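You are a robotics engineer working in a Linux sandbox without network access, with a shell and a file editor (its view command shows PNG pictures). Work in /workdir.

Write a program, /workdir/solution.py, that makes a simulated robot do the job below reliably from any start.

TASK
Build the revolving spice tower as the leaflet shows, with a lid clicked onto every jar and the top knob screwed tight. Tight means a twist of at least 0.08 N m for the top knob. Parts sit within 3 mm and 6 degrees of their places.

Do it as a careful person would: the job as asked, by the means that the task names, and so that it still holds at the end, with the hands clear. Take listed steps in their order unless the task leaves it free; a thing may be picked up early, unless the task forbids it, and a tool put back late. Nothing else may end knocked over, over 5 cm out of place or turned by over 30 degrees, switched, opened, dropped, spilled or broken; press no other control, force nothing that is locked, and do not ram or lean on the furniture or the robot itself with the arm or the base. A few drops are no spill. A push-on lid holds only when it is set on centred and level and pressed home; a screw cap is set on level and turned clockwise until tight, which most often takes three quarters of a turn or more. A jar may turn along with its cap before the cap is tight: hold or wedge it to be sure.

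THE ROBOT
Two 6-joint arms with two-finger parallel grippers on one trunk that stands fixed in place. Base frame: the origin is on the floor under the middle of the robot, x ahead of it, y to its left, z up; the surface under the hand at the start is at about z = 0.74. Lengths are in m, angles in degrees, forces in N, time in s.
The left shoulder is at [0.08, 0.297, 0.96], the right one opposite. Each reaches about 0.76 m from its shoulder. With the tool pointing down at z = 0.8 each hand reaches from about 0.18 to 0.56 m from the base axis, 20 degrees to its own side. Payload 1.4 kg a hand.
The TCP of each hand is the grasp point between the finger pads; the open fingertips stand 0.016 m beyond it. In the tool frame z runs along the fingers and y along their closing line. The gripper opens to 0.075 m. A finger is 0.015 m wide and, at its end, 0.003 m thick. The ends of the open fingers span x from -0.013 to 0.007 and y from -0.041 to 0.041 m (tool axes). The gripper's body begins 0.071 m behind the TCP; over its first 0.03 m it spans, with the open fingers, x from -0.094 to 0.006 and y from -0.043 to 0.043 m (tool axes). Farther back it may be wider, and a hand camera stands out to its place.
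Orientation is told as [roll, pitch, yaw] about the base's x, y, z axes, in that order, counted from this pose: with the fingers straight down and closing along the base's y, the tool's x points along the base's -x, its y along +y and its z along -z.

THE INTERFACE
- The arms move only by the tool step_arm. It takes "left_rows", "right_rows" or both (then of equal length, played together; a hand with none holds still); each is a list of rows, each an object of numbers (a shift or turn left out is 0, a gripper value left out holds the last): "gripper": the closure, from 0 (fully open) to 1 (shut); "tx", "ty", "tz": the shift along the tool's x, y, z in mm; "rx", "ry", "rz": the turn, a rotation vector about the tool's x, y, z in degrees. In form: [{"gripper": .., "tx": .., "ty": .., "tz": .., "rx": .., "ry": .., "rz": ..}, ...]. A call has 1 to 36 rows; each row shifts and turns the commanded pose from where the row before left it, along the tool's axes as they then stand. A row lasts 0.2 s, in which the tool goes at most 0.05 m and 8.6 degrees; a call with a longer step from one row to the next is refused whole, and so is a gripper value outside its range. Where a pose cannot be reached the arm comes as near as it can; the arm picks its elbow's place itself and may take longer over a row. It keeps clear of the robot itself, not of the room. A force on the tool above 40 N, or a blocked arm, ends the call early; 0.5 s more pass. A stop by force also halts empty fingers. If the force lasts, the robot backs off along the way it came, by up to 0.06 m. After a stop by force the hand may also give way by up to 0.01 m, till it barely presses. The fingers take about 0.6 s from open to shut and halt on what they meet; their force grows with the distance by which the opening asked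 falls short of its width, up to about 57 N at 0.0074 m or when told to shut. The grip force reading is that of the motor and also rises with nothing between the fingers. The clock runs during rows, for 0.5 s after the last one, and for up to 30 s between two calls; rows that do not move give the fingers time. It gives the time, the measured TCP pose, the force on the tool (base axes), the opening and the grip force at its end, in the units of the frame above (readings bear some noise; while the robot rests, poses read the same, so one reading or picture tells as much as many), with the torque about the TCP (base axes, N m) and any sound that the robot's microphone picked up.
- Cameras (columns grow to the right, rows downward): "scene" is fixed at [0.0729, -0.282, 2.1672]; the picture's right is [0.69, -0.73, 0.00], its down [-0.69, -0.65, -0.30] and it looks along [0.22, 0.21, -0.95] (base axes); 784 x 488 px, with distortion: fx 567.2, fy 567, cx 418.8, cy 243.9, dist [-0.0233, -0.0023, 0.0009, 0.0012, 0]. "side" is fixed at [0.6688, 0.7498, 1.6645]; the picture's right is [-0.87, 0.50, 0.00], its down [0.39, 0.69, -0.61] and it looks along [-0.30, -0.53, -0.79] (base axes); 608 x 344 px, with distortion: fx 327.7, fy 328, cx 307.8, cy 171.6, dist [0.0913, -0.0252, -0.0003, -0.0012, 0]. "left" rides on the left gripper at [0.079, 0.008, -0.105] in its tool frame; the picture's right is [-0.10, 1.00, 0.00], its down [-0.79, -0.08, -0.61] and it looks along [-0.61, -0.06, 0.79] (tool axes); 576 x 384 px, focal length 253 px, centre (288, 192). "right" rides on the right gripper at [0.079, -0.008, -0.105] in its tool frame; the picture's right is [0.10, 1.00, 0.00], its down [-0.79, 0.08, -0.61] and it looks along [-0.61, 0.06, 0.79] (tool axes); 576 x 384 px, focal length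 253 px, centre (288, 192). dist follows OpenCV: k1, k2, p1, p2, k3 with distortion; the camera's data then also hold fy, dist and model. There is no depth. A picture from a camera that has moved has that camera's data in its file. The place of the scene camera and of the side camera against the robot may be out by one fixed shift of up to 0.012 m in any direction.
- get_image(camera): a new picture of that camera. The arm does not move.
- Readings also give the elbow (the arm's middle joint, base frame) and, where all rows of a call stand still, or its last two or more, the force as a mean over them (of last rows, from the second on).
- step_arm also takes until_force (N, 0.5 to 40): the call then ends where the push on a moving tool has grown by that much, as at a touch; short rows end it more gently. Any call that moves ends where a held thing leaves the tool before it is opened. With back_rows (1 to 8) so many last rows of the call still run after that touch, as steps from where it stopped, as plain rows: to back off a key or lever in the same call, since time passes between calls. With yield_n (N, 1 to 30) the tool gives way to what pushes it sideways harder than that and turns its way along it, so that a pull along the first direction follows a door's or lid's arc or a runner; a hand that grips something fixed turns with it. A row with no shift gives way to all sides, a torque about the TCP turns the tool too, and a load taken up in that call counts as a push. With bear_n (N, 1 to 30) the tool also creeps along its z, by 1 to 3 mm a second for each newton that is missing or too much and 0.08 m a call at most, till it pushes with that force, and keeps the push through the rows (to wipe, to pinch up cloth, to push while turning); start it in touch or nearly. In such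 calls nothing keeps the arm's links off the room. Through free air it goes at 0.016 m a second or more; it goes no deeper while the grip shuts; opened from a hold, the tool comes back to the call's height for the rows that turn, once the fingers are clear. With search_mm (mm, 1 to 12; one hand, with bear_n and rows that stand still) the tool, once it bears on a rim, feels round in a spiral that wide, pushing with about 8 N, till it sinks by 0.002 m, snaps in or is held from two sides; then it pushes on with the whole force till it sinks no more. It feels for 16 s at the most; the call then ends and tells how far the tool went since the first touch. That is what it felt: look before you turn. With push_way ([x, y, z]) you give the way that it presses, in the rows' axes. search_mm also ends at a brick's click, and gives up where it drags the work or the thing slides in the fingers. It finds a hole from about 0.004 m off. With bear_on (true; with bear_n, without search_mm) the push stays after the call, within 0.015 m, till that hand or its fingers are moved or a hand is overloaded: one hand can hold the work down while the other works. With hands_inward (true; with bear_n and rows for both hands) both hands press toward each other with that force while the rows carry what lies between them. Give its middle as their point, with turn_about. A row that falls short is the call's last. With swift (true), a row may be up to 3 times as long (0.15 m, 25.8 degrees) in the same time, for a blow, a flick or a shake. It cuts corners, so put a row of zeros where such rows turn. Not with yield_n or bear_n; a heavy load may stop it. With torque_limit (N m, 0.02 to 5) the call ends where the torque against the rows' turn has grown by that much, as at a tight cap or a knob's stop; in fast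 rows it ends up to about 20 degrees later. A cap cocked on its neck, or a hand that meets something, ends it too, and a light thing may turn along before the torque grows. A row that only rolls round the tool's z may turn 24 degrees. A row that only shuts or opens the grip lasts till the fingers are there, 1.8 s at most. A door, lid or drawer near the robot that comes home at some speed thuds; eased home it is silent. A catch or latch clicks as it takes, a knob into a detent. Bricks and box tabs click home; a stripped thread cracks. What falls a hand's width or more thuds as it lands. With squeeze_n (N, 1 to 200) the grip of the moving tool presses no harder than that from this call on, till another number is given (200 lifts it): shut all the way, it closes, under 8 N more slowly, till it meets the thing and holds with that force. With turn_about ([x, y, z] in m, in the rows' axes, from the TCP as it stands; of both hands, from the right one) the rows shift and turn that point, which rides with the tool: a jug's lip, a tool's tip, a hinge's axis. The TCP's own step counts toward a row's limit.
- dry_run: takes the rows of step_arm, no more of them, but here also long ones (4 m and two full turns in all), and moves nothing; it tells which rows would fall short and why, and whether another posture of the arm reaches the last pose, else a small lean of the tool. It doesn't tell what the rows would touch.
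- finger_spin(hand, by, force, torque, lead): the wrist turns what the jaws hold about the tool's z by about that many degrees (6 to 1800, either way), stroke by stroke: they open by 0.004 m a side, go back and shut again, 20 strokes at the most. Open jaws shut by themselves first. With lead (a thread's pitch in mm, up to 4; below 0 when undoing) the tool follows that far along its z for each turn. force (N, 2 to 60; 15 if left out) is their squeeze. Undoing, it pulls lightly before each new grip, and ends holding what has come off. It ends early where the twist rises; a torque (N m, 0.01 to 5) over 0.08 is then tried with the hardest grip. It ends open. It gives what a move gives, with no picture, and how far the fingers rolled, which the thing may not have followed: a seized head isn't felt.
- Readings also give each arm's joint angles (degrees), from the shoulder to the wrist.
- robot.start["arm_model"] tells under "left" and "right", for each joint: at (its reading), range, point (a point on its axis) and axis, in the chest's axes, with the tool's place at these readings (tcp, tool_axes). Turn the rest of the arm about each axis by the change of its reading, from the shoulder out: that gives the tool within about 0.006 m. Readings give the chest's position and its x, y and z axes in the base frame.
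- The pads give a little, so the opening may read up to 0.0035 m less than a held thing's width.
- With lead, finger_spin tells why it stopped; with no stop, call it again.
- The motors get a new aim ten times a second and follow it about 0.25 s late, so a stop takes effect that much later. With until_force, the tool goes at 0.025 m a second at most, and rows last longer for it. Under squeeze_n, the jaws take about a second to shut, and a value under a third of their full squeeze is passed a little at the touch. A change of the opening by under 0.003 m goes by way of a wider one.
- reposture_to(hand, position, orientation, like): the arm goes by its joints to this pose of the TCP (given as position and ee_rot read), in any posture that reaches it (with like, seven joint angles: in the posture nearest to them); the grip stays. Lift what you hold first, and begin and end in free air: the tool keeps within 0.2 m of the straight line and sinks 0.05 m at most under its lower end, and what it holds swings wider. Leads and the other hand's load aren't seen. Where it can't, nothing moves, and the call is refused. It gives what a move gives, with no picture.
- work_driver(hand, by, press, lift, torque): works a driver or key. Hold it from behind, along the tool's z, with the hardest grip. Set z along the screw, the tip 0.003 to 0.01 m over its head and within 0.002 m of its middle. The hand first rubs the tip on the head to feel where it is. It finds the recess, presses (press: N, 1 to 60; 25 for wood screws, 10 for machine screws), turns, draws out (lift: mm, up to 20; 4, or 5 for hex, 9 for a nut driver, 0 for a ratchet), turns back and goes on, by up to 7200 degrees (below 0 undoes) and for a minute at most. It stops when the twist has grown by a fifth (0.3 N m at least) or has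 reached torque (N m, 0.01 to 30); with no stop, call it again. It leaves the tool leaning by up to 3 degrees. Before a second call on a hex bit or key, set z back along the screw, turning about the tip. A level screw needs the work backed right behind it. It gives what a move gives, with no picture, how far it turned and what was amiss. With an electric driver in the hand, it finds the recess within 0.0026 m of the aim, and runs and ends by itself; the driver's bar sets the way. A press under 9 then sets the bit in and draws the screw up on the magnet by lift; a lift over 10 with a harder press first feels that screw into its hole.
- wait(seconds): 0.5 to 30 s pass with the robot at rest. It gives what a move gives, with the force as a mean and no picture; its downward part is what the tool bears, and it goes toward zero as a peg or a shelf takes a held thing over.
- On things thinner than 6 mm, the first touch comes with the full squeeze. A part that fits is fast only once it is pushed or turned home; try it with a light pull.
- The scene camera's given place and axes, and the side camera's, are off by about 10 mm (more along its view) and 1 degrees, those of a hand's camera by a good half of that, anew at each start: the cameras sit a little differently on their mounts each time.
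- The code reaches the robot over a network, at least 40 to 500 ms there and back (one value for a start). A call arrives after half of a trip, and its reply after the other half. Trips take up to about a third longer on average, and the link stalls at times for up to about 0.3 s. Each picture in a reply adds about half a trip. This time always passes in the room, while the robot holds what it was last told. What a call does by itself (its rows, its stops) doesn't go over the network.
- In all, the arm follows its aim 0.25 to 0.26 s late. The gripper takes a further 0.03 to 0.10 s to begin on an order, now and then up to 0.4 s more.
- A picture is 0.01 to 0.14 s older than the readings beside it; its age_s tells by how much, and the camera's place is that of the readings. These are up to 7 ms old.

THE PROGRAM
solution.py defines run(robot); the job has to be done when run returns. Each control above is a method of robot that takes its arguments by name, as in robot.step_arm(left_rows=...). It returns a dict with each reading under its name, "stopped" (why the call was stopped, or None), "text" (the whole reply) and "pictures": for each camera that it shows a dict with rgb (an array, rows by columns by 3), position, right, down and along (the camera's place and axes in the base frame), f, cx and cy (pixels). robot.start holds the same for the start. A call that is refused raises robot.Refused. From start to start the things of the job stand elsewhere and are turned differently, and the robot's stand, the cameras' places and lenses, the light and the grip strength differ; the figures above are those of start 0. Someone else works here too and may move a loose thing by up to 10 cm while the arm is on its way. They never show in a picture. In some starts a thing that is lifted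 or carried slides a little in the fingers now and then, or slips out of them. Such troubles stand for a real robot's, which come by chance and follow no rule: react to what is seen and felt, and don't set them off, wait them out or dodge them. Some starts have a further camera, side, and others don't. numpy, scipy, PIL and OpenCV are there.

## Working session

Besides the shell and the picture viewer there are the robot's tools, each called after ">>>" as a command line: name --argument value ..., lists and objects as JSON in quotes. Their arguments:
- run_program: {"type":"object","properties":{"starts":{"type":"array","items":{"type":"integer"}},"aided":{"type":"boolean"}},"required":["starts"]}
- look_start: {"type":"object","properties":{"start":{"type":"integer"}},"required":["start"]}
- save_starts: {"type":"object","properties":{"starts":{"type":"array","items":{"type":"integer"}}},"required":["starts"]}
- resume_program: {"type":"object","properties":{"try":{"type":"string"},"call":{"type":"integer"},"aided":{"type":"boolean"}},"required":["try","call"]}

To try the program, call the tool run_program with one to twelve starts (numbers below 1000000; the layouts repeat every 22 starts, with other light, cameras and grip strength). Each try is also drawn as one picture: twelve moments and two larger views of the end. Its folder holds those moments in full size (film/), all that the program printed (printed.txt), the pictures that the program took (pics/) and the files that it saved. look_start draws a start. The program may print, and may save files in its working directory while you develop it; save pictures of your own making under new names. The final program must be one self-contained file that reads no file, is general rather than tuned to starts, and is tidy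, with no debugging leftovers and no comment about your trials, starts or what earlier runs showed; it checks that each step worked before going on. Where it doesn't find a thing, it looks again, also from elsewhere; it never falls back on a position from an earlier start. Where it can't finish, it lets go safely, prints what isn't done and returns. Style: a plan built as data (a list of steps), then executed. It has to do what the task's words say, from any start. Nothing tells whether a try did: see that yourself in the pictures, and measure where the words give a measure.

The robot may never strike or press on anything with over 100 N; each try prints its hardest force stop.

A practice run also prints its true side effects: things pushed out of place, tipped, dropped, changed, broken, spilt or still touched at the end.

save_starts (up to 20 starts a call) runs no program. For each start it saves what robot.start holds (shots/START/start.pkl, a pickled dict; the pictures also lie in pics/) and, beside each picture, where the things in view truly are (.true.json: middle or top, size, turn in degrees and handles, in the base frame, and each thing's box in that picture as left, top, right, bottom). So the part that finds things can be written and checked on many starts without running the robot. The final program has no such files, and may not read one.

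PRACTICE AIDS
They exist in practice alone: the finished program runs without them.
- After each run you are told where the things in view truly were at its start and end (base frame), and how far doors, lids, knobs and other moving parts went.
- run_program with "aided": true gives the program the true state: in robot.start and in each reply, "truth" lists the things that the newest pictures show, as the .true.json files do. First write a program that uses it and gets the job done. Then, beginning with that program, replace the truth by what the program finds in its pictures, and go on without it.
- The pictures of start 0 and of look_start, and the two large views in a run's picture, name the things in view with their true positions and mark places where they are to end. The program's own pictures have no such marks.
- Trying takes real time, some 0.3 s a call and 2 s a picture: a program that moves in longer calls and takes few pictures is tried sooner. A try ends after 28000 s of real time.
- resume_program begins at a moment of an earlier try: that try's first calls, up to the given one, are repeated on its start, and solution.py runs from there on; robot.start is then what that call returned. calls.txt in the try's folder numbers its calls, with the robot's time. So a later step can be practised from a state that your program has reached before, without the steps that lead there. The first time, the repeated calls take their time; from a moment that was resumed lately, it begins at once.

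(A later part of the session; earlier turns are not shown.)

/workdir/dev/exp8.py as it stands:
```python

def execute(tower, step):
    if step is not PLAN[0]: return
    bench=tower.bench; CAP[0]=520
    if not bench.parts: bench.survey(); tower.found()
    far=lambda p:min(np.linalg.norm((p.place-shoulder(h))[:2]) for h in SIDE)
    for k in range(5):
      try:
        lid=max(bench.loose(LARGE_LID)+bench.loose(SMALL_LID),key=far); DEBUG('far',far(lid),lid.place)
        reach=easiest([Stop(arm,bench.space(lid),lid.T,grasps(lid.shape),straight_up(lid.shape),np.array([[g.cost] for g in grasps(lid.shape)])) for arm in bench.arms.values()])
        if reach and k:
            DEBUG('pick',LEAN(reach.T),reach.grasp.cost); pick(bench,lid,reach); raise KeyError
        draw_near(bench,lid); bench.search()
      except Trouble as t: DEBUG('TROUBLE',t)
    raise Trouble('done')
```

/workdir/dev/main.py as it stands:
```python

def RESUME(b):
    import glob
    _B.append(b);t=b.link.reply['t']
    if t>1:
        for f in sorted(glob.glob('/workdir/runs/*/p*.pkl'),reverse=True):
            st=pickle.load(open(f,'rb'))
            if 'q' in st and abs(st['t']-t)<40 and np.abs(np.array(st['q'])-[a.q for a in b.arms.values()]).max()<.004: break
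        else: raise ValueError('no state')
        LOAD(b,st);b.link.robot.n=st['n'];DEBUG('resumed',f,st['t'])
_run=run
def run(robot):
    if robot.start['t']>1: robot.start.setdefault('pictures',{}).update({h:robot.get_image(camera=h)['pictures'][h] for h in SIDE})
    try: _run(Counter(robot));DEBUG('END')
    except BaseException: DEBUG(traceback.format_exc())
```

```bash
cd /workdir; ls; wc -l src/*.py dev/dbg.py dev/main.py dev/exp8.py dev/fake.py; ls runs | tail -20
```

```text
dev
old
pics
runs
shots
solution.py
src
start0
   247 src/arm.py
   206 src/bench.py
   100 src/calibration.py
   255 src/finder.py
   185 src/grasps.py
   179 src/handling.py
   325 src/job.py
   173 src/kin.py
    85 src/shapes.py
   131 src/space.py
   250 src/survey.py
   166 src/tower.py
   192 src/vision.py
    61 dev/dbg.py
    15 dev/main.py
    15 dev/exp8.py
    35 dev/fake.py
  2620 total
016_start32
017_start22
017_start23
017_start24
017_start25
017_start3
017_start32
018_start22
018_start23
018_start24
018_start26
018_start32
018_start36
019_start44
019_start45
019_start47
019_start48
019_start54
019_start58
020_start48
```

```bash
cd /workdir; cat src/job.py src/handling.py
```

```text
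# ---------------------------------------------------------------- fitting parts together

HOOK_TILT, HOOK_AHEAD = math.radians(12), 0.006
FIRST_TURN = math.radians(25)
TIGHT, MOMENT_DOUBT = 0.08, 0.15


class Fitting:
    """A held part above its seat. Places are told from the seat: ahead of the hand, to its left, and up."""

    def __init__(self, tower, arm, way):
        self.tower, self.bench, self.arm, self.part = tower, tower.bench, arm, arm.held
        self.seat, stop = berth(tower, arm, self.part, way, present_grasp(arm), False)
        self.reach, self.clear = stop.reach(), way[-1][0][2]
        if self.reach is None:
            put_aside(self.bench, arm)
            raise Trouble(f"the {self.part.shape.name} cannot be built in as it is held")
        self.frame = inverse(tower.foot.T) @ self.reach.place
        self.bench.go(arm, arm.joints(self.reach.above))
        self.bench.link.sounds.clear()
        self.look()

    def look(self):
        view = self.bench.see_held(self.arm)
        if np.linalg.norm(difference(present_grasp(self.arm)[0].T, self.reach.grasp.T) * (1, 1, 1, 0.06, 0.06, 0.06)) > 0.006:
            raise Trouble(f"the {self.part.shape.name} has slid in the fingers")
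        self.tower.confirm(view)
        SNAP(view, [self.tower.foot, *self.tower.riders, self.part], "above " + self.part.shape.name)

    def tool(self, ahead=0.0, up=0.0, tilt=0.0, spin=0.0):
        change = pose(rot_z(spin) @ rot_y(-tilt), (ahead, 0, up))
        return self.tower.foot.T @ self.frame @ change @ present_grasp(self.arm)[0].T

    @property
    def axes(self):
        return (self.tower.foot.T @ self.frame)[:3, :3]

    @property
    def point(self):
        return apply(self.arm.T, self.arm.hold[:3, 3])

    @property
    def place(self):
        return apply(inverse(self.tower.foot.T @ self.frame), self.point)

    def withdraw(self):
        self.arm.bear()
        self.arm.feel(self.arm.T, shifted(self.arm.T, UP * max(self.clear - self.place[2], 0)), 0.005)

    def attempts(self, *offsets):
        """How far ahead to aim at each attempt; between two of them the part is lifted and looked at."""
        for count, offset in enumerate(offsets):
            if count:
                self.withdraw()
                self.look()
            yield offset * MM
        raise Trouble(f"the {self.part.shape.name} does not go into its place")

    def hook(self, offset, depth, tilt):
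        """Dips the tilted part's low edge behind the rim, draws it back till it catches and so centres, and
        rights it. Tells how far it has then sunk below the rim.
        """
        arm, ahead = self.arm, HOOK_AHEAD + offset
        arm.glide(self.tool(ahead, depth + 0.022, tilt))
        slope = arm.rates(self.point)[2] @ arm.swinging(self.point, self.axes[:, 0])
        arm.descend(self.tool(ahead, depth + 0.001 + slope * HOOK_AHEAD, tilt), (0.004, 0.0025), arm.hold[:3, 3])
        log = [round(slope, 2), ((self.place - UP * depth) * 1e3).round(1)]
        for _ in range(2):
            arm.bear(arm.swinging(self.point, self.axes @ ((offset - 0.008, 0, 0) - self.place)), 5)
            log.append(((self.place - UP * depth) * 1e3).round(1))
            if self.place[0] < offset + 0.001:
                break
        if abs(self.place[0] - offset + 0.001) > 0.0052:
            DEBUG("hook", *log, "no catch")
            return 0
        righted = self.tool(self.place[0] / 2, depth - 0.006)
        arm.follow(arm.line(arm.T, righted, 0.002), arm.swinging(self.point, -0.005 * self.axes[:, 0]))
        DEBUG("hook", *log, "->", ((self.place - UP * depth) * 1e3).round(1))
        return (depth - self.place[2]) * (np.linalg.norm(self.place[:2]) < 0.007)

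    def finish(self, felt):
        """Lets go, and looks that the part has stayed in its place."""
        arm, part = self.arm, self.part
        part.fast = part.shape in JARS and self.bench.link.clicked
        try:
            let_go(self.reach)
        finally:
            self.tower.add(part, self.seat)
        view = self.bench.look(arm)
        if self.reach.above[2, 3] > arm.T[2, 3] + 0.02:
            arm.glide(self.reach.above, 0.012)
        self.tower.see(view)
        self.tower.check(part, view, felt or part.fast)


def insert(fitting):
    """Stands a jar in its pocket."""
    arm = fitting.arm
    for offset in fitting.attempts(0, 0, -2, 2, 0):
        if fitting.hook(offset, POCKET_DEPTH, HOOK_TILT) > 0.0005:
            arm.feel(arm.T, shifted(arm.T, -UP * min(fitting.place[2] + 0.001, 0.009)), 0.0012, 0.0007)
            DEBUG("down", (fitting.place * 1e3).round(1))
            if fitting.place[2] < 0.0055:
                return


def set_on(fitting):
    """Sets a lid on its jar and presses it down."""
    for offset in fitting.attempts(-0.5, -2.5, 1.5, -4.5):
        if fitting.hook(offset, LID_DEPTH, -HOOK_TILT) > 0.0025 or fitting.bench.link.clicked:
            fitting.arm.press(fitting.point, (5, 10))
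            return


def press_home(tower, lid):
    """Presses with the fingertips on the middle of a lid that has not clicked yet."""
    reach = touch(tower.bench, lid, touches())
    reach.arm.press(lid.top, (4, 10, 15, 20))
    lid.fast = tower.bench.link.clicked
    reach.arm.glide(reach.above)
    if not lid.fast:
        raise Trouble(f"the {lid.shape.name} has not clicked")


def thread(fitting):
    """Slips a part over the rod and slides it down to its seat."""
    arm, seat = fitting.arm, fitting.seat[2, 3]
    top, step = ROD_TOP - seat, ROD_SHOULDER - seat
    for offset in fitting.attempts(-1.5, -4, 1.5, -7, 4.5):
        arm.descend(fitting.tool(offset, top + 0.004), (0.002, 0.003), arm.hold[:3, 3])
        arm.feel(fitting.tool(offset, top + 0.004), fitting.tool(offset, step + 0.002), 0.003)
        log = [((fitting.place - UP * step) * 1e3).round(1)]
        for sway in (0.001, 0.0013, 0.0016, 0.002):
            ahead, left, up = fitting.place
            if not step - 0.009 < up < top - 0.002 or math.hypot(ahead - offset, left) > 0.0045:
                break
            arm.feel(fitting.tool(offset, up), fitting.tool(offset, up - 0.01), 0.0008, sway)
            log.append(((fitting.place - UP * step) * 1e3).round(1))
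        DEBUG("stud", *log)
        ahead, left, up = fitting.place
        if up < step - 0.006 and math.hypot(ahead - offset, left) < 0.0045:
            break
    arm.fingers(0, 5)
    with contextlib.suppress(Trouble):
        for _ in range(10):
            arm.feel(fitting.tool(ahead / 2, up), fitting.tool(ahead / 2, max(up - 0.04, -0.002)), 0.004, 0.0008)
            before, up = up, fitting.place[2]
            if not 0.003 < up < before - 0.001:
                break
    DEBUG("slid", _, (fitting.place * 1e3).round(1))


def start_thread(fitting):
    """Sets the knob on the stud, feels that the stud holds it from both sides, and gives it a first turn."""
    arm, top = fitting.arm, ROD_TOP - ROD_SHOULDER
    for offset in fitting.attempts(-1, -3, 1, -5, 3, -7, 5):
        arm.descend(fitting.tool(offset, top + 0.003), (0.0015, 0.003), arm.hold[:3, 3])
        for sink, sway in ((0.005, 0.001), (0.004, 0.0015), (0.004, 0.002)):
            up = fitting.place[2]
            arm.feel(fitting.tool(offset, up), fitting.tool(offset, up - sink), 0.0004, sway)
        sides = []
        for way in (1, -1):
            arm.bear(arm.swinging(fitting.point, way * 0.008 * fitting.axes[:, 1]), 4)
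            sides.append(fitting.place[1])
        arm.bear()
        DEBUG("knob", offset * 1e3, (fitting.place * 1e3).round(1), np.ptp(sides) * 1e3)
        if np.ptp(sides) < 0.003 and (up := fitting.place[2]) < top - 0.001:
            break
    turn = arm.line(fitting.tool(fitting.place[0], up), fitting.tool(fitting.place[0], up, spin=-FIRST_TURN), 0.005)
    arm.follow(turn, down=2)


def knob_stroke(tower, knob):
    """The reach for as long a clockwise stroke on the knob as an arm can make."""
    place, options = shifted(knob.T, UP * 0.002), [grasp for grasp in grasps(KNOB) if grasp.cost < 1]
    bench, stops = tower.bench, []
    for arm, half in itertools.product(bench.arms.values(), np.radians([30, 45, 60])):
        turns = [pose(rot_z(angle)) for angle in np.linspace(half, -half, 5)]
        way = [(0, T) for T in turns] + [(UP * 0.04, turns[-1])]
        stops.append(Stop(arm, bench.space(knob, tower.foot), place, options, way, 0.6 * (arm is not bench.out) - 4 * half))
    if (reach := easiest(stops)) is None:
        raise Trouble("no arm can turn the top knob")
    return reach


def tighten(tower, knob):
    """Turns the knob down stroke by stroke, with a grip so light that it slips before the foot turns along.

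    Each stroke begins with a short twist in a firm grip, which tells whether the knob is tight by now.
    """
    bench, reach = tower.bench, knob_stroke(tower, knob)
    arm, expected = reach.arm, knob.place
    bench.go(arm, arm.joints(reach.above))
    arm.fingers(reach.gap)
    tower.confirm(bench.look(arm))
    first, *_, last, above = (shifted(T, knob.place - expected) for T in reach.poses)
    sweep = difference(first, last)[5]
    path = [arm.joints(turned(first, knob.place, -UP * angle)) for angle in np.linspace(0, sweep, round(sweep / 0.09))]

    def twist(leg):
        arm.follow(leg, down=3)
        return bench.link.reply[arm.hand + "_moment"][2] - MOMENT_DOUBT

    arm.glide(last)
    for _ in range(round(8 * math.tau / sweep)):
        arm.follow(path[::-1])
        arm.fingers(0, 18)
        gripped = abs(arm.gap - reach.grasp.width) < 0.003
        knob.fast = gripped and twist(path[:2]) > TIGHT and twist(path[1:3]) > TIGHT
        if gripped and not knob.fast:
            arm.fingers(0, 4)
            arm.follow(path[2:], down=1.5)
        arm.bear()
        arm.fingers(reach.gap)
        DEBUG("stroke", _, gripped, bench.link.reply[arm.hand + "_moment"][2])
        if knob.fast or not gripped:
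            break
    arm.glide(shifted(arm.T, (above - last)[:3, 3]))
    TRUTH(bench, "foot")
    if not knob.fast:
        tower.check(knob, bench.look(arm), True)
        raise Trouble("the top knob is not tight")


def over_rod(shape):
    return [(0, np.eye(4)), (UP * (ROD_TOP + 0.022 - ROD_SEATS[shape]), np.eye(4))]


def over_rim(depth, tilt):
    return [(0, np.eye(4)), (UP * depth, pose(rot_y(-tilt), (HOOK_AHEAD, 0, 0))), (UP * (depth + 0.035), pose(rot_y(-tilt)))]


# ---------------------------------------------------------------- the job

# A step builds in every part of one shape: fit brings a held part along its way to its seat, fasten makes it fast.
Step = collections.namedtuple("Step", "text shape way fit fasten", defaults=[None])

PLAN = [
    Step("slide the large carousel onto the rod", LARGE_CAROUSEL, over_rod(LARGE_CAROUSEL), thread),
    Step("stand the large jars in it", LARGE_JAR, over_rim(POCKET_DEPTH, HOOK_TILT), insert),
    Step("click the red lids on", LARGE_LID, over_rim(LID_DEPTH, -HOOK_TILT), set_on, press_home),
    Step("slide the spacer tube onto the rod", SPACER, over_rod(SPACER), thread),
    Step("slide the small carousel onto the rod", SMALL_CAROUSEL, over_rod(SMALL_CAROUSEL), thread),
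    Step("stand the small jars in it", SMALL_JAR, over_rim(POCKET_DEPTH, HOOK_TILT), insert),
    Step("click the yellow lids on", SMALL_LID, over_rim(LID_DEPTH, -HOOK_TILT), set_on, press_home),
    Step("screw the top knob tight", KNOB, [(0, pose(rot_z(-FIRST_TURN))), *over_rod(KNOB)], start_thread, tighten),
]
PATIENCE = 5


def done(tower, step):
    return sum(part.fast or not step.fasten for part in tower.built(step.shape)) == step.shape.count


def advance(tower, step):
    """Builds in one more part of a step, or makes one fast."""
    bench = tower.bench
    if not bench.parts:
        return bench.survey()
    if not tower.built(FOOT):
        return tower.found()
    SAVE(bench, "p%02d" % len(tower.built()) + "_" * os.path.exists("p%02d.pkl" % len(tower.built())))
    for part in tower.built(step.shape):
        if step.fasten and not part.fast:
            return step.fasten(tower, part)
    fitting = Fitting(tower, bench.holder or fetch(tower, step.shape, step.way), step.way)
    try:
        step.fit(fitting)
    except Trouble:
        if holds(fitting.arm) and not bench.link.clicked:
            fitting.withdraw()
            raise
        DEBUG("TROUBLE in fit", traceback.format_exc().splitlines()[-1])
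        return fitting.finish(False)
    return fitting.finish(True)


def recover(bench, afresh):
    """Gives up a part that has left the fingers and, to begin afresh, puts down one that has not."""
    arm = bench.holder
    if arm and not holds(arm):
        arm.held.T = arm.T @ arm.hold
        lose(bench, arm)
    elif arm and afresh:
        put_aside(bench, arm)


def execute(tower, step):
    """Works at a step till it is done, or till too many attempts have failed."""
    failures, in_a_row = 0, 0
    while not done(tower, step):
        try:
            recover(tower.bench, in_a_row % 3 == 2)
            advance(tower, step)
            in_a_row = 0
        except (Trouble, ValueError) as trouble:
            DEBUG("TROUBLE", trouble, [f.name for f in traceback.extract_tb(trouble.__traceback__)][2:])
            failures, in_a_row = failures + 1, in_a_row + 1
            if in_a_row > PATIENCE or failures > 3 * PATIENCE:
                raise Trouble(trouble) from None


def stand_down(bench):
    """Puts down whatever is held and takes the hands clear of the work."""
    for _ in range(3):
        with contextlib.suppress(Trouble):
            recover(bench, True)
            bench.park()
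            return


def run(robot):
    bench = Bench(robot)
    tower = Tower(bench)
    RESUME(bench)
    try:
        for step in PLAN:
            execute(tower, step)
    except Trouble as trouble:
        print(f"Stopped, since {trouble}.")
    finally:
        stand_down(bench)
    left = [step.text for step in PLAN if not done(tower, step)]
    print("Not done: " + "; ".join(left) + "." if left else "The spice tower is built.")

# ---------------------------------------------------------------- taking parts up and putting them down

WEIGHTS = {LARGE_CAROUSEL: 0.7, SMALL_CAROUSEL: 0.6, LARGE_JAR: 0.4, SMALL_JAR: 0.3}


def pick(bench, part, reach):
    """Takes a part up, after a look that it is still there."""
    arm, expected = reach.arm, part.T
    bench.go(arm, arm.joints(reach.above))
    arm.fingers(reach.gap)
    bench.see_loose(arm, part)
    T = part.T @ inverse(expected) @ reach.T
    arm.descend(T, (0.003, 0.002))
    if LEAN(T) > 56: SNAP(bench.look(arm), [part], 'far')
    arm.hold = inverse(arm.T) @ part.T
    arm.hold[1, 3] = (inverse(T) @ part.T)[1, 3]
    arm.fingers(0)
    arm.held, arm.width = part, reach.grasp.width
    DEBUG("grip", arm.gap * 1e3, arm.width * 1e3)
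    if not holds(arm):
        SNAP(bench.look(arm), [part], 'missed')
        arm.mishaps.append(T)
        arm.fingers(reach.gap)
        arm.glide(reach.above)
        lose(bench, arm)
        raise Trouble(f"the fingers missed the {part.shape.name}")
    arm.lag.carry(WEIGHTS.get(part.shape, 0.1))
    arm.glide(reach.above)
    bench.see_held(arm)


def holds(arm):
    return -0.0055 < arm.gap - arm.width < 0.004


def lose(bench, arm):
    bench.forget(arm.held)
    arm.held = None
    arm.lag.carry(0)


def let_go(reach):
    """Opens the fingers without a jerk and draws them off upward."""
    arm = reach.arm
    arm.held.T, arm.held = arm.T @ arm.hold, None
    arm.lag.carry(0)
    with contextlib.suppress(Trouble):
        arm.bear()
    arm.fingers(reach.gap)
    arm.glide(shifted(arm.T, np.minimum((reach.above - reach.T)[:3, 3], 0.058)), 0.01)


def present_grasp(arm):
    return [Grasp(inverse(arm.hold), arm.width)]


def put_down(bench, reach):
    """Rests the held part on the bench."""
    arm, part = reach.arm, reach.arm.held
    bench.go(arm, arm.joints(reach.above))
    bench.see_held(arm)
    T = reach.place @ present_grasp(arm)[0].T
    arm.descend(shifted(T, UP * 0.004), (0.005, 0.004))
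    arm.feel(arm.T, shifted(T, -UP * 0.0015), 0.002)
    let_go(reach)
    shift = (part.middle - Part(part.shape, reach.place).middle) * (1, 1, 0)
    spin = upright(inverse(reach.place) @ part.T)[:3, :3]
    part.T = shifted(reach.place @ pose(spin), shift)
    bench.see_loose(arm, part)


def resting_poses(bench, part, lying):
    """Poses in which a part may wait on the bench: standing and, if asked, on its side."""
    spots, shape = bench.free_spots(part, 14), part.shape
    poses = [pose(None, spot) for spot in spots]
    if lying:
        turns = [rot_z(angle) @ rot_y(math.pi / 2) for angle in np.radians(np.arange(0, 360, 30))]
        poses += [pose(R, spot + UP * shape.radius - R[:, 2] * shape.height / 2) for spot in spots[:8] for R in turns]
    return poses


def put_aside(bench, arm):
    """Rests the held part wherever that is easiest."""
    part = arm.held
    for lying in (False, True):
        if reach := easiest([Stop(arm, bench.space(part), place, present_grasp(arm), straight_up(part.shape))
                             for place in resting_poses(bench, part, lying)]):
            return put_down(bench, reach)
    raise Trouble(f"there is no place to put the {part.shape.name} down")


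def berth(tower, arm, part, way, options, may_turn):
    """The seat on the tower that is next for a part, as the carousel will stand by then, and the stop there."""
    seat, turn = tower.nearest_seat(part.shape, arm)
    foot = tower.foot.T @ pose(rot_z(turn * may_turn))
    space = Space(tower.bench.site, [other for other in tower.bench.loose() if other is not part]
                  + [Part(other.shape, foot @ other.seat) for other in tower.built()])
    extra = 0 if part.shape in ROD_SEATS else 3 * SPIN_ANGLES ** 2 + 1.0 * bool(turn * may_turn)
    return seat, Stop(arm, space, foot @ seat, options, way, extra)


def plan_carries(tower, part, T, way, with_rests):
    bench, options = tower.bench, grasps(part.shape)
    space, up = bench.space(part), straight_up(part.shape)
    by_pocket = np.array([abs(grasp.T[0, 3]) > 0.03 for grasp in options])
    off_pocket = np.where(np.outer(by_pocket, np.abs(np.sin(2 * SPIN_ANGLES)) > 0.01), np.inf, 0)
    overhang = np.array([[apply(grasp.T, PAD)[2] - part.shape.height / 2] for grasp in options]) * math.hypot(*T[:2, 2])
    places = resting_poses(bench, part, part.axis[2] < 0.7) if with_rests else []
    stops = [[Stop(arm, space, T, options, up, off_pocket + (overhang / 0.012) ** 2),
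              *(Stop(arm, space, place, options, up, 1.0 - place[2, 2]) for place in places),
              berth(tower, arm, part, way, options, True)[1]] for arm in bench.arms.values()]
    return cheapest_carries(list(zip(*stops)))


def fetch(tower, shape, way):
    """Gets a part into a hand that can build it in, putting it down in between where one grasp will not do."""
    bench = tower.bench
    for _ in range(12):
        if (bench.traces and bench.missing()) or not bench.loose(shape):
            bench.search()
        if not bench.loose(shape):
            raise Trouble(f"a {shape.name} is not to be seen")
        for part in bench.loose(shape):
            bench.site.settle(part)
        for with_rests in (False, True):
            plans = [(*plan, part, T) for part in bench.loose(shape) for T in part.readings()
                     if (plan := plan_carries(tower, part, T, way, with_rests))]
            if plans and min(plan[0] for plan in plans) < 7.5:
                break
        if not plans:
            draw_near(bench, bench.loose(shape)[0])
            continue
        cost, carries, part, part.T = min(plans, key=lambda plan: plan[0] + 0.5 * (plan[1][0][0].arm is not bench.out))
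        DEBUG("plan", shape.name, part.place, part.axis, cost, [(a.arm.hand, LEAN(a.grasp.T), LEAN(a.T), LEAN(b.T)) for a, b in carries])
        take, put = carries[0]
        if len(carries) > 1:
            pick(bench, part, take)
            put_down(bench, put)
        elif turn := tower.nearest_seat(shape, take.arm)[1]:
            tower.revolve(turn)
        else:
            pick(bench, part, take)
            return take.arm
    raise Trouble(f"no {shape.name} can be brought into a hand")


def touch(bench, part, options, extra=0.0, stroke=np.zeros(3)):
    """Sets the shut fingers on a part's top in one of these ways, from where they are free to make a stroke."""
    top, way = pose(None, part.top), [(shift, np.eye(4)) for shift in (0, stroke, stroke + UP * 0.03, UP * 0.03)]
    reach = easiest([Stop(arm, bench.space(part), top, options, way, extra + 0.6 * (arm is not bench.out))
                     for arm in bench.arms.values()])
    if reach is None:
        raise Trouble(f"the {part.shape.name} is out of reach")
    DEBUG("touch", part.shape.name, reach.arm.hand, np.degrees(reach.arm.joints(reach.T)).round(), (apply(reach.T, (0, 0, .016)) - part.top) @ rot_z(bearing(reach.arm.hand, part.place)) * 1e3, math.degrees(math.acos(-reach.T[2, 2])))
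    bench.go(reach.arm, reach.arm.joints(reach.above))
    reach.arm.fingers(0)
    reach.arm.descend(shifted(reach.T, UP * 0.002), (0.003, 0.003))
    return reach


def draw_near(bench, part):
    """Drags a lid that lies too far off by its far edge; it has to be looked for afterwards."""
    inward = unit(min((shoulder(hand) - part.place for hand in SIDE), key=np.linalg.norm) * (1, 1, 0))
    options = hooks(part.shape)
    behind = np.array([SPINS[:, :3, :3] @ unit(apply(hook.T, FINGER_END[0]) * (1, 1, 0)) @ -inward for hook in options])
    reach = touch(bench, part, options, np.where(behind > 0.3, 12 * (1 - behind), np.inf), inward * 0.05)
    arm = reach.arm
    bench.forget(part)
    TRUTH(bench, "lid", near=part.place)
    arm.follow([arm.joints(reach.T)] * 3, down=2.5)
    DEBUG("hooked", (apply(arm.T, (0, 0, .016)) - part.top) @ rot_z(bearing(arm.hand, part.place)) * 1e3, bench.link.reply[arm.hand + "_force"])
    SNAP(bench.look(arm), [part], "drag")
    arm.follow(arm.line(reach.T, reach.poses[1], 0.003), down=2.5)
    DEBUG("hooked", (apply(arm.T, (0, 0, .016)) - part.top) @ rot_z(bearing(arm.hand, part.place)) * 1e3, bench.link.reply[arm.hand + "_force"])
    SNAP(bench.look(arm), [part], "drag")
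    arm.bear()
    arm.glide(reach.poses[2])
    TRUTH(bench, "lid", near=part.place)
```

```bash
cd /workdir; cat src/kin.py src/shapes.py src/arm.py
```

```text
import collections
import contextlib
import copy
import functools
import itertools
import math

import cv2
import numpy as np
from scipy.sparse.csgraph import dijkstra
from scipy.spatial.transform import Rotation

# ---------------------------------------------------------------- geometry

UP = np.array([0.0, 0.0, 1.0])
SIDE = {"left": 1.0, "right": -1.0}
UPPER_ARM, FOREARM, FOREARM_KINK = 0.264, math.hypot(0.245, 0.06), math.atan2(0.06, 0.245)
SHOULDER_OUT, WRIST_LINK, HAND_LENGTH, HAND_OFFSET = 0.02, 0.0741, 0.1662, 0.044
JOINT_LOW = np.radians([-148, -88, 26, -88, 2, -118])
JOINT_HIGH = np.radians([173, 118, 175, 88, 178, 118])


def unit(v):
    v = np.asarray(v, float)
    return v / (np.sqrt((v * v).sum(-1, keepdims=True)) + 1e-12)


def grid(*axes):
    """All combinations of the values on the axes, one to a row."""
    return np.stack(np.meshgrid(*axes, indexing="ij"), -1).reshape(-1, len(axes))


def rot(vector):
    return cv2.Rodrigues(np.asarray(vector, float))[0]


def rotvec(matrix):
    return Rotation.from_matrix(matrix).as_rotvec()


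def rot_x(a):
    c, s = math.cos(a), math.sin(a)
    return np.array([[1, 0, 0], [0, c, -s], [0, s, c]])


def rot_y(a):
    c, s = math.cos(a), math.sin(a)
    return np.array([[c, 0, s], [0, 1, 0], [-s, 0, c]])


def rot_z(a):
    c, s = math.cos(a), math.sin(a)
    return np.array([[c, -s, 0], [s, c, 0], [0, 0, 1]])


def pose(rotation=None, position=(0, 0, 0)):
    out = np.eye(4)
    if rotation is not None:
        out[:3, :3] = rotation
    out[:3, 3] = position
    return out


def inverse(T):
    return pose(T[:3, :3].T, -T[:3, :3].T @ T[:3, 3])


def apply(T, points):
    return np.asarray(points) @ T[:3, :3].T + T[:3, 3]


def shifted(T, shift):
    return pose(T[:3, :3], T[:3, 3] + shift)


def nudged(T, twist):
    """T shifted, and turned about its own origin, along the base axes."""
    return pose(rot(twist[3:]) @ T[:3, :3], T[:3, 3] + twist[:3])


def turned(T, point, turn):
    """T turned by a rotation vector about a point."""
    return shifted(pose(rot(turn)) @ shifted(T, -point), point)


def wrapped(angle):
    return (angle + math.pi) % (2 * math.pi) - math.pi


def difference(A, B):
    """The twist that nudges B onto A."""
    return np.r_[A[:3, 3] - B[:3, 3], rotvec(A[:3, :3] @ B[:3, :3].T)]


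def tool_pose(position, heading, lean):
    """Fingers closing on a level line, leaning forward from straight down."""
    return pose(rot_z(heading) @ rot_y(math.pi - lean), position)


def shoulder(hand):
    return np.array([0.06, 0.3 * SIDE[hand], 0.96])


def bearing(hand, position):
    d = np.asarray(position)[:2] - shoulder(hand)[:2]
    return math.atan2(d[1], d[0])


def chain(hand, q):
    """The tool pose, and a point and the axis of every joint."""
    s = SIDE[hand]
    R1 = rot_z(-s * q[0])
    p1 = shoulder(hand)
    p2 = p1 + SHOULDER_OUT * R1[:, 0]
    a = q[1] + q[2] - FOREARM_KINK
    p3 = p2 + UPPER_ARM * (math.sin(q[1]) * R1[:, 0] + math.cos(q[1]) * UP)
    p4 = p3 + FOREARM * (math.sin(a) * R1[:, 0] + math.cos(a) * UP)
    R4 = R1 @ rot_y(q[1] + q[2] + q[3])
    p5 = p4 + WRIST_LINK * R4[:, 2]
    R5 = R4 @ rot_x(-s * (q[4] - math.pi / 2))
    R6 = R5 @ rot_z(-s * q[5])
    tool = pose(R6, p5 + HAND_LENGTH * R6[:, 2] + HAND_OFFSET * R6[:, 0])
    axes = [-s * UP, R1[:, 1], R1[:, 1], R1[:, 1], -s * R4[:, 0], -s * R5[:, 2]]
    return tool, np.array([p1, p2, p3, p4, p5, p5]), np.array(axes)


def jacobian(hand, q):
    tool, points, axes = chain(hand, q)
    return np.vstack([np.cross(axes, tool[:3, 3] - points).T, axes.T])


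def joint_angles(hand, T):
    """The joint angles for a tool pose, or for an array of them, whatever the joints' ranges."""
    s = SIDE[hand]
    x_axis, y_axis, z_axis, position = np.moveaxis(T[..., :3, :], (-1, -2), (0, 1))
    x, y, z = position - HAND_LENGTH * z_axis - HAND_OFFSET * x_axis
    x, y, z = (value - origin for value, origin in zip((x, y, z), shoulder(hand)))
    azimuth = np.arctan2(y, x)
    cos, sin = np.cos(azimuth), np.sin(azimuth)
    x_aside, y_aside, z_aside = (cos * axis[1] - sin * axis[0] for axis in (x_axis, y_axis, z_axis))
    pitch = np.arctan2(cos * z_axis[0] + sin * z_axis[1], z_axis[2]) % (2 * np.pi)
    out, up = np.hypot(x, y) - SHOULDER_OUT - WRIST_LINK * np.sin(pitch), z - WRIST_LINK * np.cos(pitch)
    cos_elbow = (out * out + up * up - UPPER_ARM ** 2 - FOREARM ** 2) / (2 * UPPER_ARM * FOREARM)
    elbow = np.arccos(np.clip(cos_elbow, -1, 1)) - (cos_elbow > 1)
    lift = np.arctan2(out, up) - np.arctan2(FOREARM * np.sin(elbow), UPPER_ARM + FOREARM * cos_elbow)
    elbow = elbow + FOREARM_KINK
    return np.stack([-s * azimuth, lift, elbow, pitch - lift - elbow, np.pi / 2 + s * np.arcsin(np.clip(z_aside, -1, 1)),
                     -s * np.arctan2(x_aside, y_aside)], -1)


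def spare(q):
    """How far each joint is from the nearer end of its range."""
    return np.minimum(q - JOINT_LOW, JOINT_HIGH - q)


def solve_joints(hand, T, margin=0.0):
    """Joint angles for a tool pose, or None where it is out of reach."""
    q = joint_angles(hand, T)
    return q if spare(q).min() > margin else None


def read_pose(reply, hand):
    turn = Rotation.from_euler("xyz", reply[hand + "_ee_rot"], degrees=True).as_matrix()
    return pose(turn @ rot_y(math.pi), reply[hand + "_position"])


def read_joints(reply, hand):
    """The motors' angles, made finer than their rounding by the tool reading."""
    q = np.radians(np.delete(reply[hand + "_joint angles"], 2))
    weight = np.array([1 / 0.00015] * 3 + [1 / 0.0015] * 3)
    J = jacobian(hand, q) * weight[:, None]
    miss = difference(read_pose(reply, hand), chain(hand, q)[0]) * weight
    return q + np.linalg.solve(J.T @ J + np.eye(6) / 0.0007 ** 2, J.T @ miss)

# ---------------------------------------------------------------- the parts

TABLE_Z, MAT_Z = 0.74, 0.749
MM = 0.001
GREY = np.array([1, 1, 1], np.float32) / 3
TINTS = {"brown": (0.5, -0.8, -0.2), "cream": (0.3, 0.4, 0.3), "glass": (0.2, 0.3, 0.5),
         "red": (0.7, -0.7, 0), "yellow": (0.2, 0.6, -0.7), "mat": (-0.7, 0, 0.7)}


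class Shape:
    """A kind of part as upright tubes (x, y, outer radius, inner radius, bottom, top), given in mm.

    tint is the mix of red, green and blue in which it stands out; it has its colour up to the height
    painted. glints are the rings (radius, height) that shine on a clear part.
    """

    def __init__(self, name, colour, count, tubes, glints=(), painted=1000):
        self.name, self.colour, self.count = name, colour, count
        self.tint = np.array(TINTS[colour], np.float32)
        self.tubes, self.glints, self.painted = np.array(tubes) * MM, np.array(glints) * MM, painted * MM
        self.radius = self.tubes[:, 2].max()
        self.height = self.tubes[:, 5].max()
        self.base, self.crown = self.tubes[0, 2], self.tubes[self.tubes[:, 5].argmax(), 2]
        self.flip = pose(rot_y(math.pi), UP * self.height)
        self.pockets = self.tubes[np.abs(self.tubes[:, :2]).sum(1) > 0]


def pockets(at, outer, inner, bottom, top):
    return [(at * x, at * y, outer, inner, bottom, top) for x, y in ((1, 0), (0, 1), (-1, 0), (0, -1))]


FOOT = Shape("foot", "brown", 1, [(0, 0, 70, 0, 4.3, 8), (0, 0, 5.5, 0, 18, 168), (0, 0, 3, 0, 168, 178)], painted=9)
LARGE_CAROUSEL = Shape("large carousel", "brown", 1,
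                       [(0, 0, 73, 0, 0.6, 3.7), (0, 0, 12, 5.8, 3.7, 30)] + pockets(46, 25.7, 22.7, 3.8, 15))
SMALL_CAROUSEL = Shape("small carousel", "cream", 1,
                       [(0, 0, 65, 0, 2, 3.7), (0, 0, 12, 5.9, 3.7, 62)] + pockets(42, 21.7, 18.7, 3.7, 15), painted=0)
LARGE_JAR = Shape("large jar", "glass", 4, [(0, 0, 22, 0, 1.3, 46.5), (0, 0, 20, 18.2, 46.5, 55)],
                  glints=[(19.1, 55), (20.8, 46.6)], painted=0)
SMALL_JAR = Shape("small jar", "glass", 4, [(0, 0, 18, 0, 1.3, 37.5), (0, 0, 16, 14.2, 37.5, 46)],
                  glints=[(15.1, 46), (16.8, 37.6)], painted=0)
LARGE_LID = Shape("red lid", "red", 4, [(0, 0, 23, 0, 1.1, 12.5)])
SMALL_LID = Shape("yellow lid", "yellow", 4, [(0, 0, 19, 0, 1.1, 12.5)])
SPACER = Shape("spacer tube", "cream", 1, [(0, 0, 11, 6.2, 1.3, 55)], painted=0)
KNOB = Shape("top knob", "brown", 1, [(0, 0, 10, 0, 0, 14), (0, 0, 16, 0, 14, 25.6)], painted=0)
SHAPES = [FOOT, LARGE_CAROUSEL, SMALL_CAROUSEL, LARGE_LID, SMALL_LID, KNOB, SPACER, LARGE_JAR, SMALL_JAR]


class Part:
    """A part and its best known pose; the origin is the middle of its underside.

    Once it is built in, seat is its pose on the tower's foot; fast tells that it has clicked on or is tight.
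    """

    def __init__(self, shape, T):
        self.shape, self.T = shape, T
        self.seat, self.fast = None, False

    @property
    def place(self):
        return self.T[:3, 3]

    @property
    def axis(self):
        return self.T[:3, 2]

    @property
    def middle(self):
        return self.place + self.axis * self.shape.height / 2

    @property
    def top(self):
        return self.place + self.axis * self.shape.height

    def readings(self):
        """The poses that the part may be taken to have: either end of a lying tube may be its top."""
        ends = 2 if self.shape is SPACER and self.axis[2] < 0.7 else 1
        return [self.T, self.T @ self.shape.flip][:ends]

    def edges(self, view):
        return outline(self.shape, self.T, view) + (self.shape.tint,)

    def in_sight(self, view):
        ring = self.middle + self.shape.radius * np.array([(1, 0, 0), (-1, 0, 0), (0, 1, 0), (0, -1, 0)])
        return view.shows(view.project(np.vstack([ring, self.place, self.middle]))).any()

# ---------------------------------------------------------------- moving an arm

FRICTION = np.radians([0.24, 0.32, 0.32, 0.31, 0.37, 0.28])
FRICTION_BY_LOAD = np.radians([0, 0.048, 0.035, 0.03, 0.03, 0])


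class Trouble(Exception):
    """A step did not go as it should."""


class Link:
    """The robot, its latest readings, and what it has heard since the list was last emptied."""

    def __init__(self, robot):
        self.robot, self.reply, self.sounds = robot, robot.start, []

    def ask(self, control, **arguments):
        try:
            reply = getattr(self.robot, control)(**arguments)
        except self.robot.Refused as refusal:
            raise Trouble(f"the robot refused a move: {refusal}") from None
        if reply.get("heard"):
            self.sounds.append(str(reply["heard"]))
        return reply

    def call(self, control, **arguments):
        self.reply = self.ask(control, **arguments)
        return self.reply

    def picture(self, camera):
        return self.ask("get_image", camera=camera)["pictures"][camera]

    @property
    def clicked(self):
        return any(word in sound for word in ("snap", "click") for sound in self.sounds)


class Lag:
    """How far an arm's joints rest short of their aim, learnt from its moves by a Kalman filter.

    The values are a factor on each joint's friction, a steady offset for each joint, and the load in N.
    """

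    DRIFT = np.r_[[0.01] * 6, [0.0005] * 6, 0]

    def __init__(self, hand):
        self.hand = hand
        self.values = np.r_[np.ones(6), np.zeros(7)]
        self.cover = np.diag(np.r_[[0.2] * 6, [0.002] * 6, 0] ** 2)

    def terms(self, q, way):
        friction = FRICTION + FRICTION_BY_LOAD * np.abs(gravity(self.hand, q))
        return np.c_[np.diag(way * friction), np.eye(6), jacobian(self.hand, q)[2] / STIFFNESS]

    def at(self, q, way):
        return self.terms(q, way) @ self.values

    def carry(self, weight):
        self.cover[-1, :] = self.cover[:, -1] = 0
        self.values[-1], self.cover[-1, -1] = weight, (0.5 * weight) ** 2

    def learn(self, q, way, lag, telling):
        self.cover += np.diag(self.DRIFT ** 2)
        for terms, seen in zip(self.terms(q, way)[telling], lag[telling]):
            miss = seen - terms @ self.values
            gain = self.cover @ terms / (terms @ self.cover @ terms + 0.002 ** 2 + miss ** 2 / 4)
            self.values += gain * miss
            self.cover -= np.outer(gain, terms @ self.cover)


class Arm:
    """An arm, steered by the angles that its motors aim at; the aim leads each joint by its lag."""

    def __init__(self, link, hand):
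        self.link, self.hand, self.gains = link, hand, 1
        self.command = read_pose(link.reply, hand)
        self.calibration = Calibration(hand, inverse(self.command) @ View(hand, link.reply["pictures"][hand]).T)
        self.aim, self.way, self.lag = self.q, np.zeros(6), Lag(hand)
        self.held = self.hold = self.width = None
        self.mishaps = []

    @property
    def q(self):
        return read_joints(self.link.reply, self.hand)

    @property
    def gap(self):
        return self.link.reply[self.hand + "_finger_gap"]

    @property
    def T(self):
        q = self.q
        return self.calibration.tool(q, STIFFNESS * (self.aim - q))

    def joints(self, T):
        q = self.calibration.joints(T, -0.02)
        if q is None:
            raise Trouble("a pose is out of reach")
        return q

    def synchronise(self, lift=0.0):
        """Makes the robot's aim a known one, at the start and after a stopped move."""
        aim = solve_joints(self.hand, shifted(chain(self.hand, self.q)[0], UP * lift), -0.1)
        self.aim, self.way = self.q if aim is None else aim, np.zeros(6)
        T = chain(self.hand, self.aim)[0]
        turn = Rotation.from_matrix(T[:3, :3] @ rot_y(math.pi)).as_euler("xyz", degrees=True)
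        try:
            self.link.call("reposture_to", hand=self.hand, position=T[:3, 3].tolist(), orientation=turn.tolist(),
                           like=np.insert(np.degrees(self.aim), 2, 0).tolist())
        except Trouble:
            self.aim = self.q
        self.command = chain(self.hand, self.aim)[0]

    def play(self, aims):
        """Runs through these aims, a row to each, or more where the step is too long for one."""
        rows = []
        for aim in aims:
            for between in np.linspace(self.aim, aim, 2 + int(row_share(self.hand, self.aim, aim) / 0.9))[1:]:
                step = inverse(self.command) @ chain(self.hand, between)[0]
                values = np.r_[step[:3, 3] / MM, np.degrees(rotvec(step[:3, :3]))].round(1)
                rows.append(dict(zip(("tx", "ty", "tz", "rx", "ry", "rz"), values.tolist())))
                self.command = self.command @ pose(rot(np.radians(values[3:])), values[:3] * MM)
            self.aim = aim
        for first in range(0, len(rows), 36):
            reply = self.link.call("step_arm", **{self.hand + "_rows": rows[first:first + 36]})
            if reply["stopped"] or "out of reach" in reply["text"]:
                DEBUG("TEXT", [l for l in reply["text"].split("\n") if "out of reach" in l], np.degrees(self.q))
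                self.mishaps.append(self.calibration.tool(self.aim))
                self.synchronise(0.003)
                raise Trouble(f"the {self.hand} arm was stopped: {reply['stopped'] or 'out of reach'}")

    def fingers(self, gap, squeeze=200):
        rows = [{"gripper": float(np.clip(1 - gap / FULL_GAP, 0, 1))}]
        if self.link.call("step_arm", squeeze_n=squeeze, **{self.hand + "_rows": rows})["stopped"]:
            self.synchronise()

    def follow(self, path, press=0.0, down=0.0):
        """Leads the joints along a path; press is added to their aims, and the tool bears down by so many N."""
        aims, turning = [], self.q
        for q in [*path, path[-1]]:
            moving = np.abs(q - turning) > 0.001
            self.way = np.where(moving, np.sign(q - turning), self.way)
            turning = np.where(moving, q, turning)
            aims.append(q + self.lag.at(q, self.way) + press - down * jacobian(self.hand, q)[2] / STIFFNESS)
        self.play(aims)

    def fly(self, path):
        """Follows a path through free air, and learns from where the joints come to rest."""
        before = self.q
        self.follow(path)
        q = self.q
        self.lag.learn(q, self.way, self.aim - q, (q - before) * self.way > 0.005)
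        LAG(self, before)

    def travel(self, corners, pace=0.8):
        """Goes through these joint angles, easing in and out of each leg."""
        path = []
        for a, b in zip([self.q, *corners], corners):
            count = math.ceil(1.25 * row_share(self.hand, a, b, 6) / pace) + 1
            time = np.linspace(0, 1, count + 1)[1:]
            path += list(a + np.outer(0.55 * time + 0.45 * (1 - np.cos(np.pi * time)) / 2, b - a))
        self.fly(path)

    def line(self, start, end, step):
        """Joint angles along the straight way between two tool poses."""
        twist = difference(end, start)
        count = math.ceil(max(np.linalg.norm(twist[:3]), 0.08 * np.linalg.norm(twist[3:]), 1e-6) / step)
        return [self.joints(nudged(start, twist * k / count)) for k in range(1, count + 1)]

    def glide(self, T, step=0.008):
        self.fly(self.line(self.T, T, step))

    def descend(self, T, tolerance, point=PAD, tries=4):
        """Comes down onto T, anew till this point of the tool is within tolerance (level, upward) of its place."""
        log = []
        for _ in range(tries):
            if apply(self.T, point)[2] < apply(T, point)[2] + 0.008:
                self.glide(shifted(T, UP * 0.014))
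            self.glide(T, np.clip(np.linalg.norm(difference(T, self.T)[:3]) / 6, 0.003, 0.007))
            miss = apply(self.T, point) - apply(T, point)
            log.append((miss @ level_axes(T) * 1e3).round(1).tolist())
            if np.linalg.norm(miss[:2]) < tolerance[0] and abs(miss[2]) < tolerance[1]:
                break
        DEBUG("descend", log)
        if np.linalg.norm(miss) > 0.009:
            self.mishaps.append(T)
            self.bear()
            raise Trouble(f"something is in the way of the {self.hand} hand")

    def feel(self, start, end, step, sway=0.0):
        """Goes from start to end in touch with something, circling by sway so that nothing sticks."""
        twist = difference(end, start)
        count = math.ceil(np.linalg.norm(twist[:3]) / step + 1e-6)
        poses = [shifted(nudged(start, twist * k / count), sway * (k < count) * rot_z(k * math.pi / 3)[0])
                 for k in range(1, count + 1)]
        self.follow([self.joints(T) for T in poses])

    def bear(self, press=0.0, rows=2):
        """Aims by press beyond where the joints are; with none, it takes the strain out of the arm."""
        self.way = np.zeros(6)
        self.play(np.linspace(self.aim, self.q + self.lag.at(self.q, self.way) + press, rows + 1)[1:])

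    def press(self, point, forces):
        """Bears down on a point, ever harder, till something clicks."""
        way = unit(-UP + 0.25 * self.T[:3, 2] * (1, 1, 0))
        for force in forces:
            if self.link.clicked or np.linalg.norm(apply(self.T, PAD) - point) > 0.02:
                break
            self.bear(self.pushing(point, way * force), 3)
            DEBUG("press", force, (apply(self.T, PAD) - point) @ level_axes(self.T) * 1e3, self.link.sounds)
        self.bear()

    def rates(self, point):
        """How a point that rides with the tool shifts and turns with each joint."""
        q = self.q
        J = jacobian(self.hand, q + self.calibration.values[:6])
        J[:3] += np.cross(J[3:].T, point - self.T[:3, 3]).T
        return J

    def pushing(self, point, force):
        """The press with which the hand bears on a point with this force."""
        return self.rates(point)[:3].T @ force / STIFFNESS

    def swinging(self, point, shift):
        """The turn of the soft wrist joints alone that moves a point by this shift, seen from above."""
        return np.r_[0, 0, 0, np.linalg.solve(self.rates(point)[:2, 3:5], shift[:2]), 0]

    def look(self):
        view = View(self.hand, self.link.picture(self.hand), self.gains)
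        view.q = self.q
        view.drive = STIFFNESS * (self.aim - view.q)
        view.T = self.T @ self.calibration.mount
        return view


def level_axes(T):
    """Ahead, to the left and up, as the columns of a matrix, for a tool whose fingers close about level."""
    return rot_z(math.atan2(-T[0, 1], T[1, 1]))


def row_share(hand, a, b, pieces=1):
    """How many of the longest rows the way between two sets of joint angles takes."""
    poses = [chain(hand, q)[0] for q in np.linspace(a, b, pieces + 1)]
    twists = np.array([difference(after, before) for before, after in zip(poses, poses[1:])])
    shift, turn = pieces * np.linalg.norm(twists.reshape(-1, 2, 3), axis=2).max(0)
    return max(shift / 0.05, turn / math.radians(8.6), np.abs(b - a).max() / math.radians(9))
```

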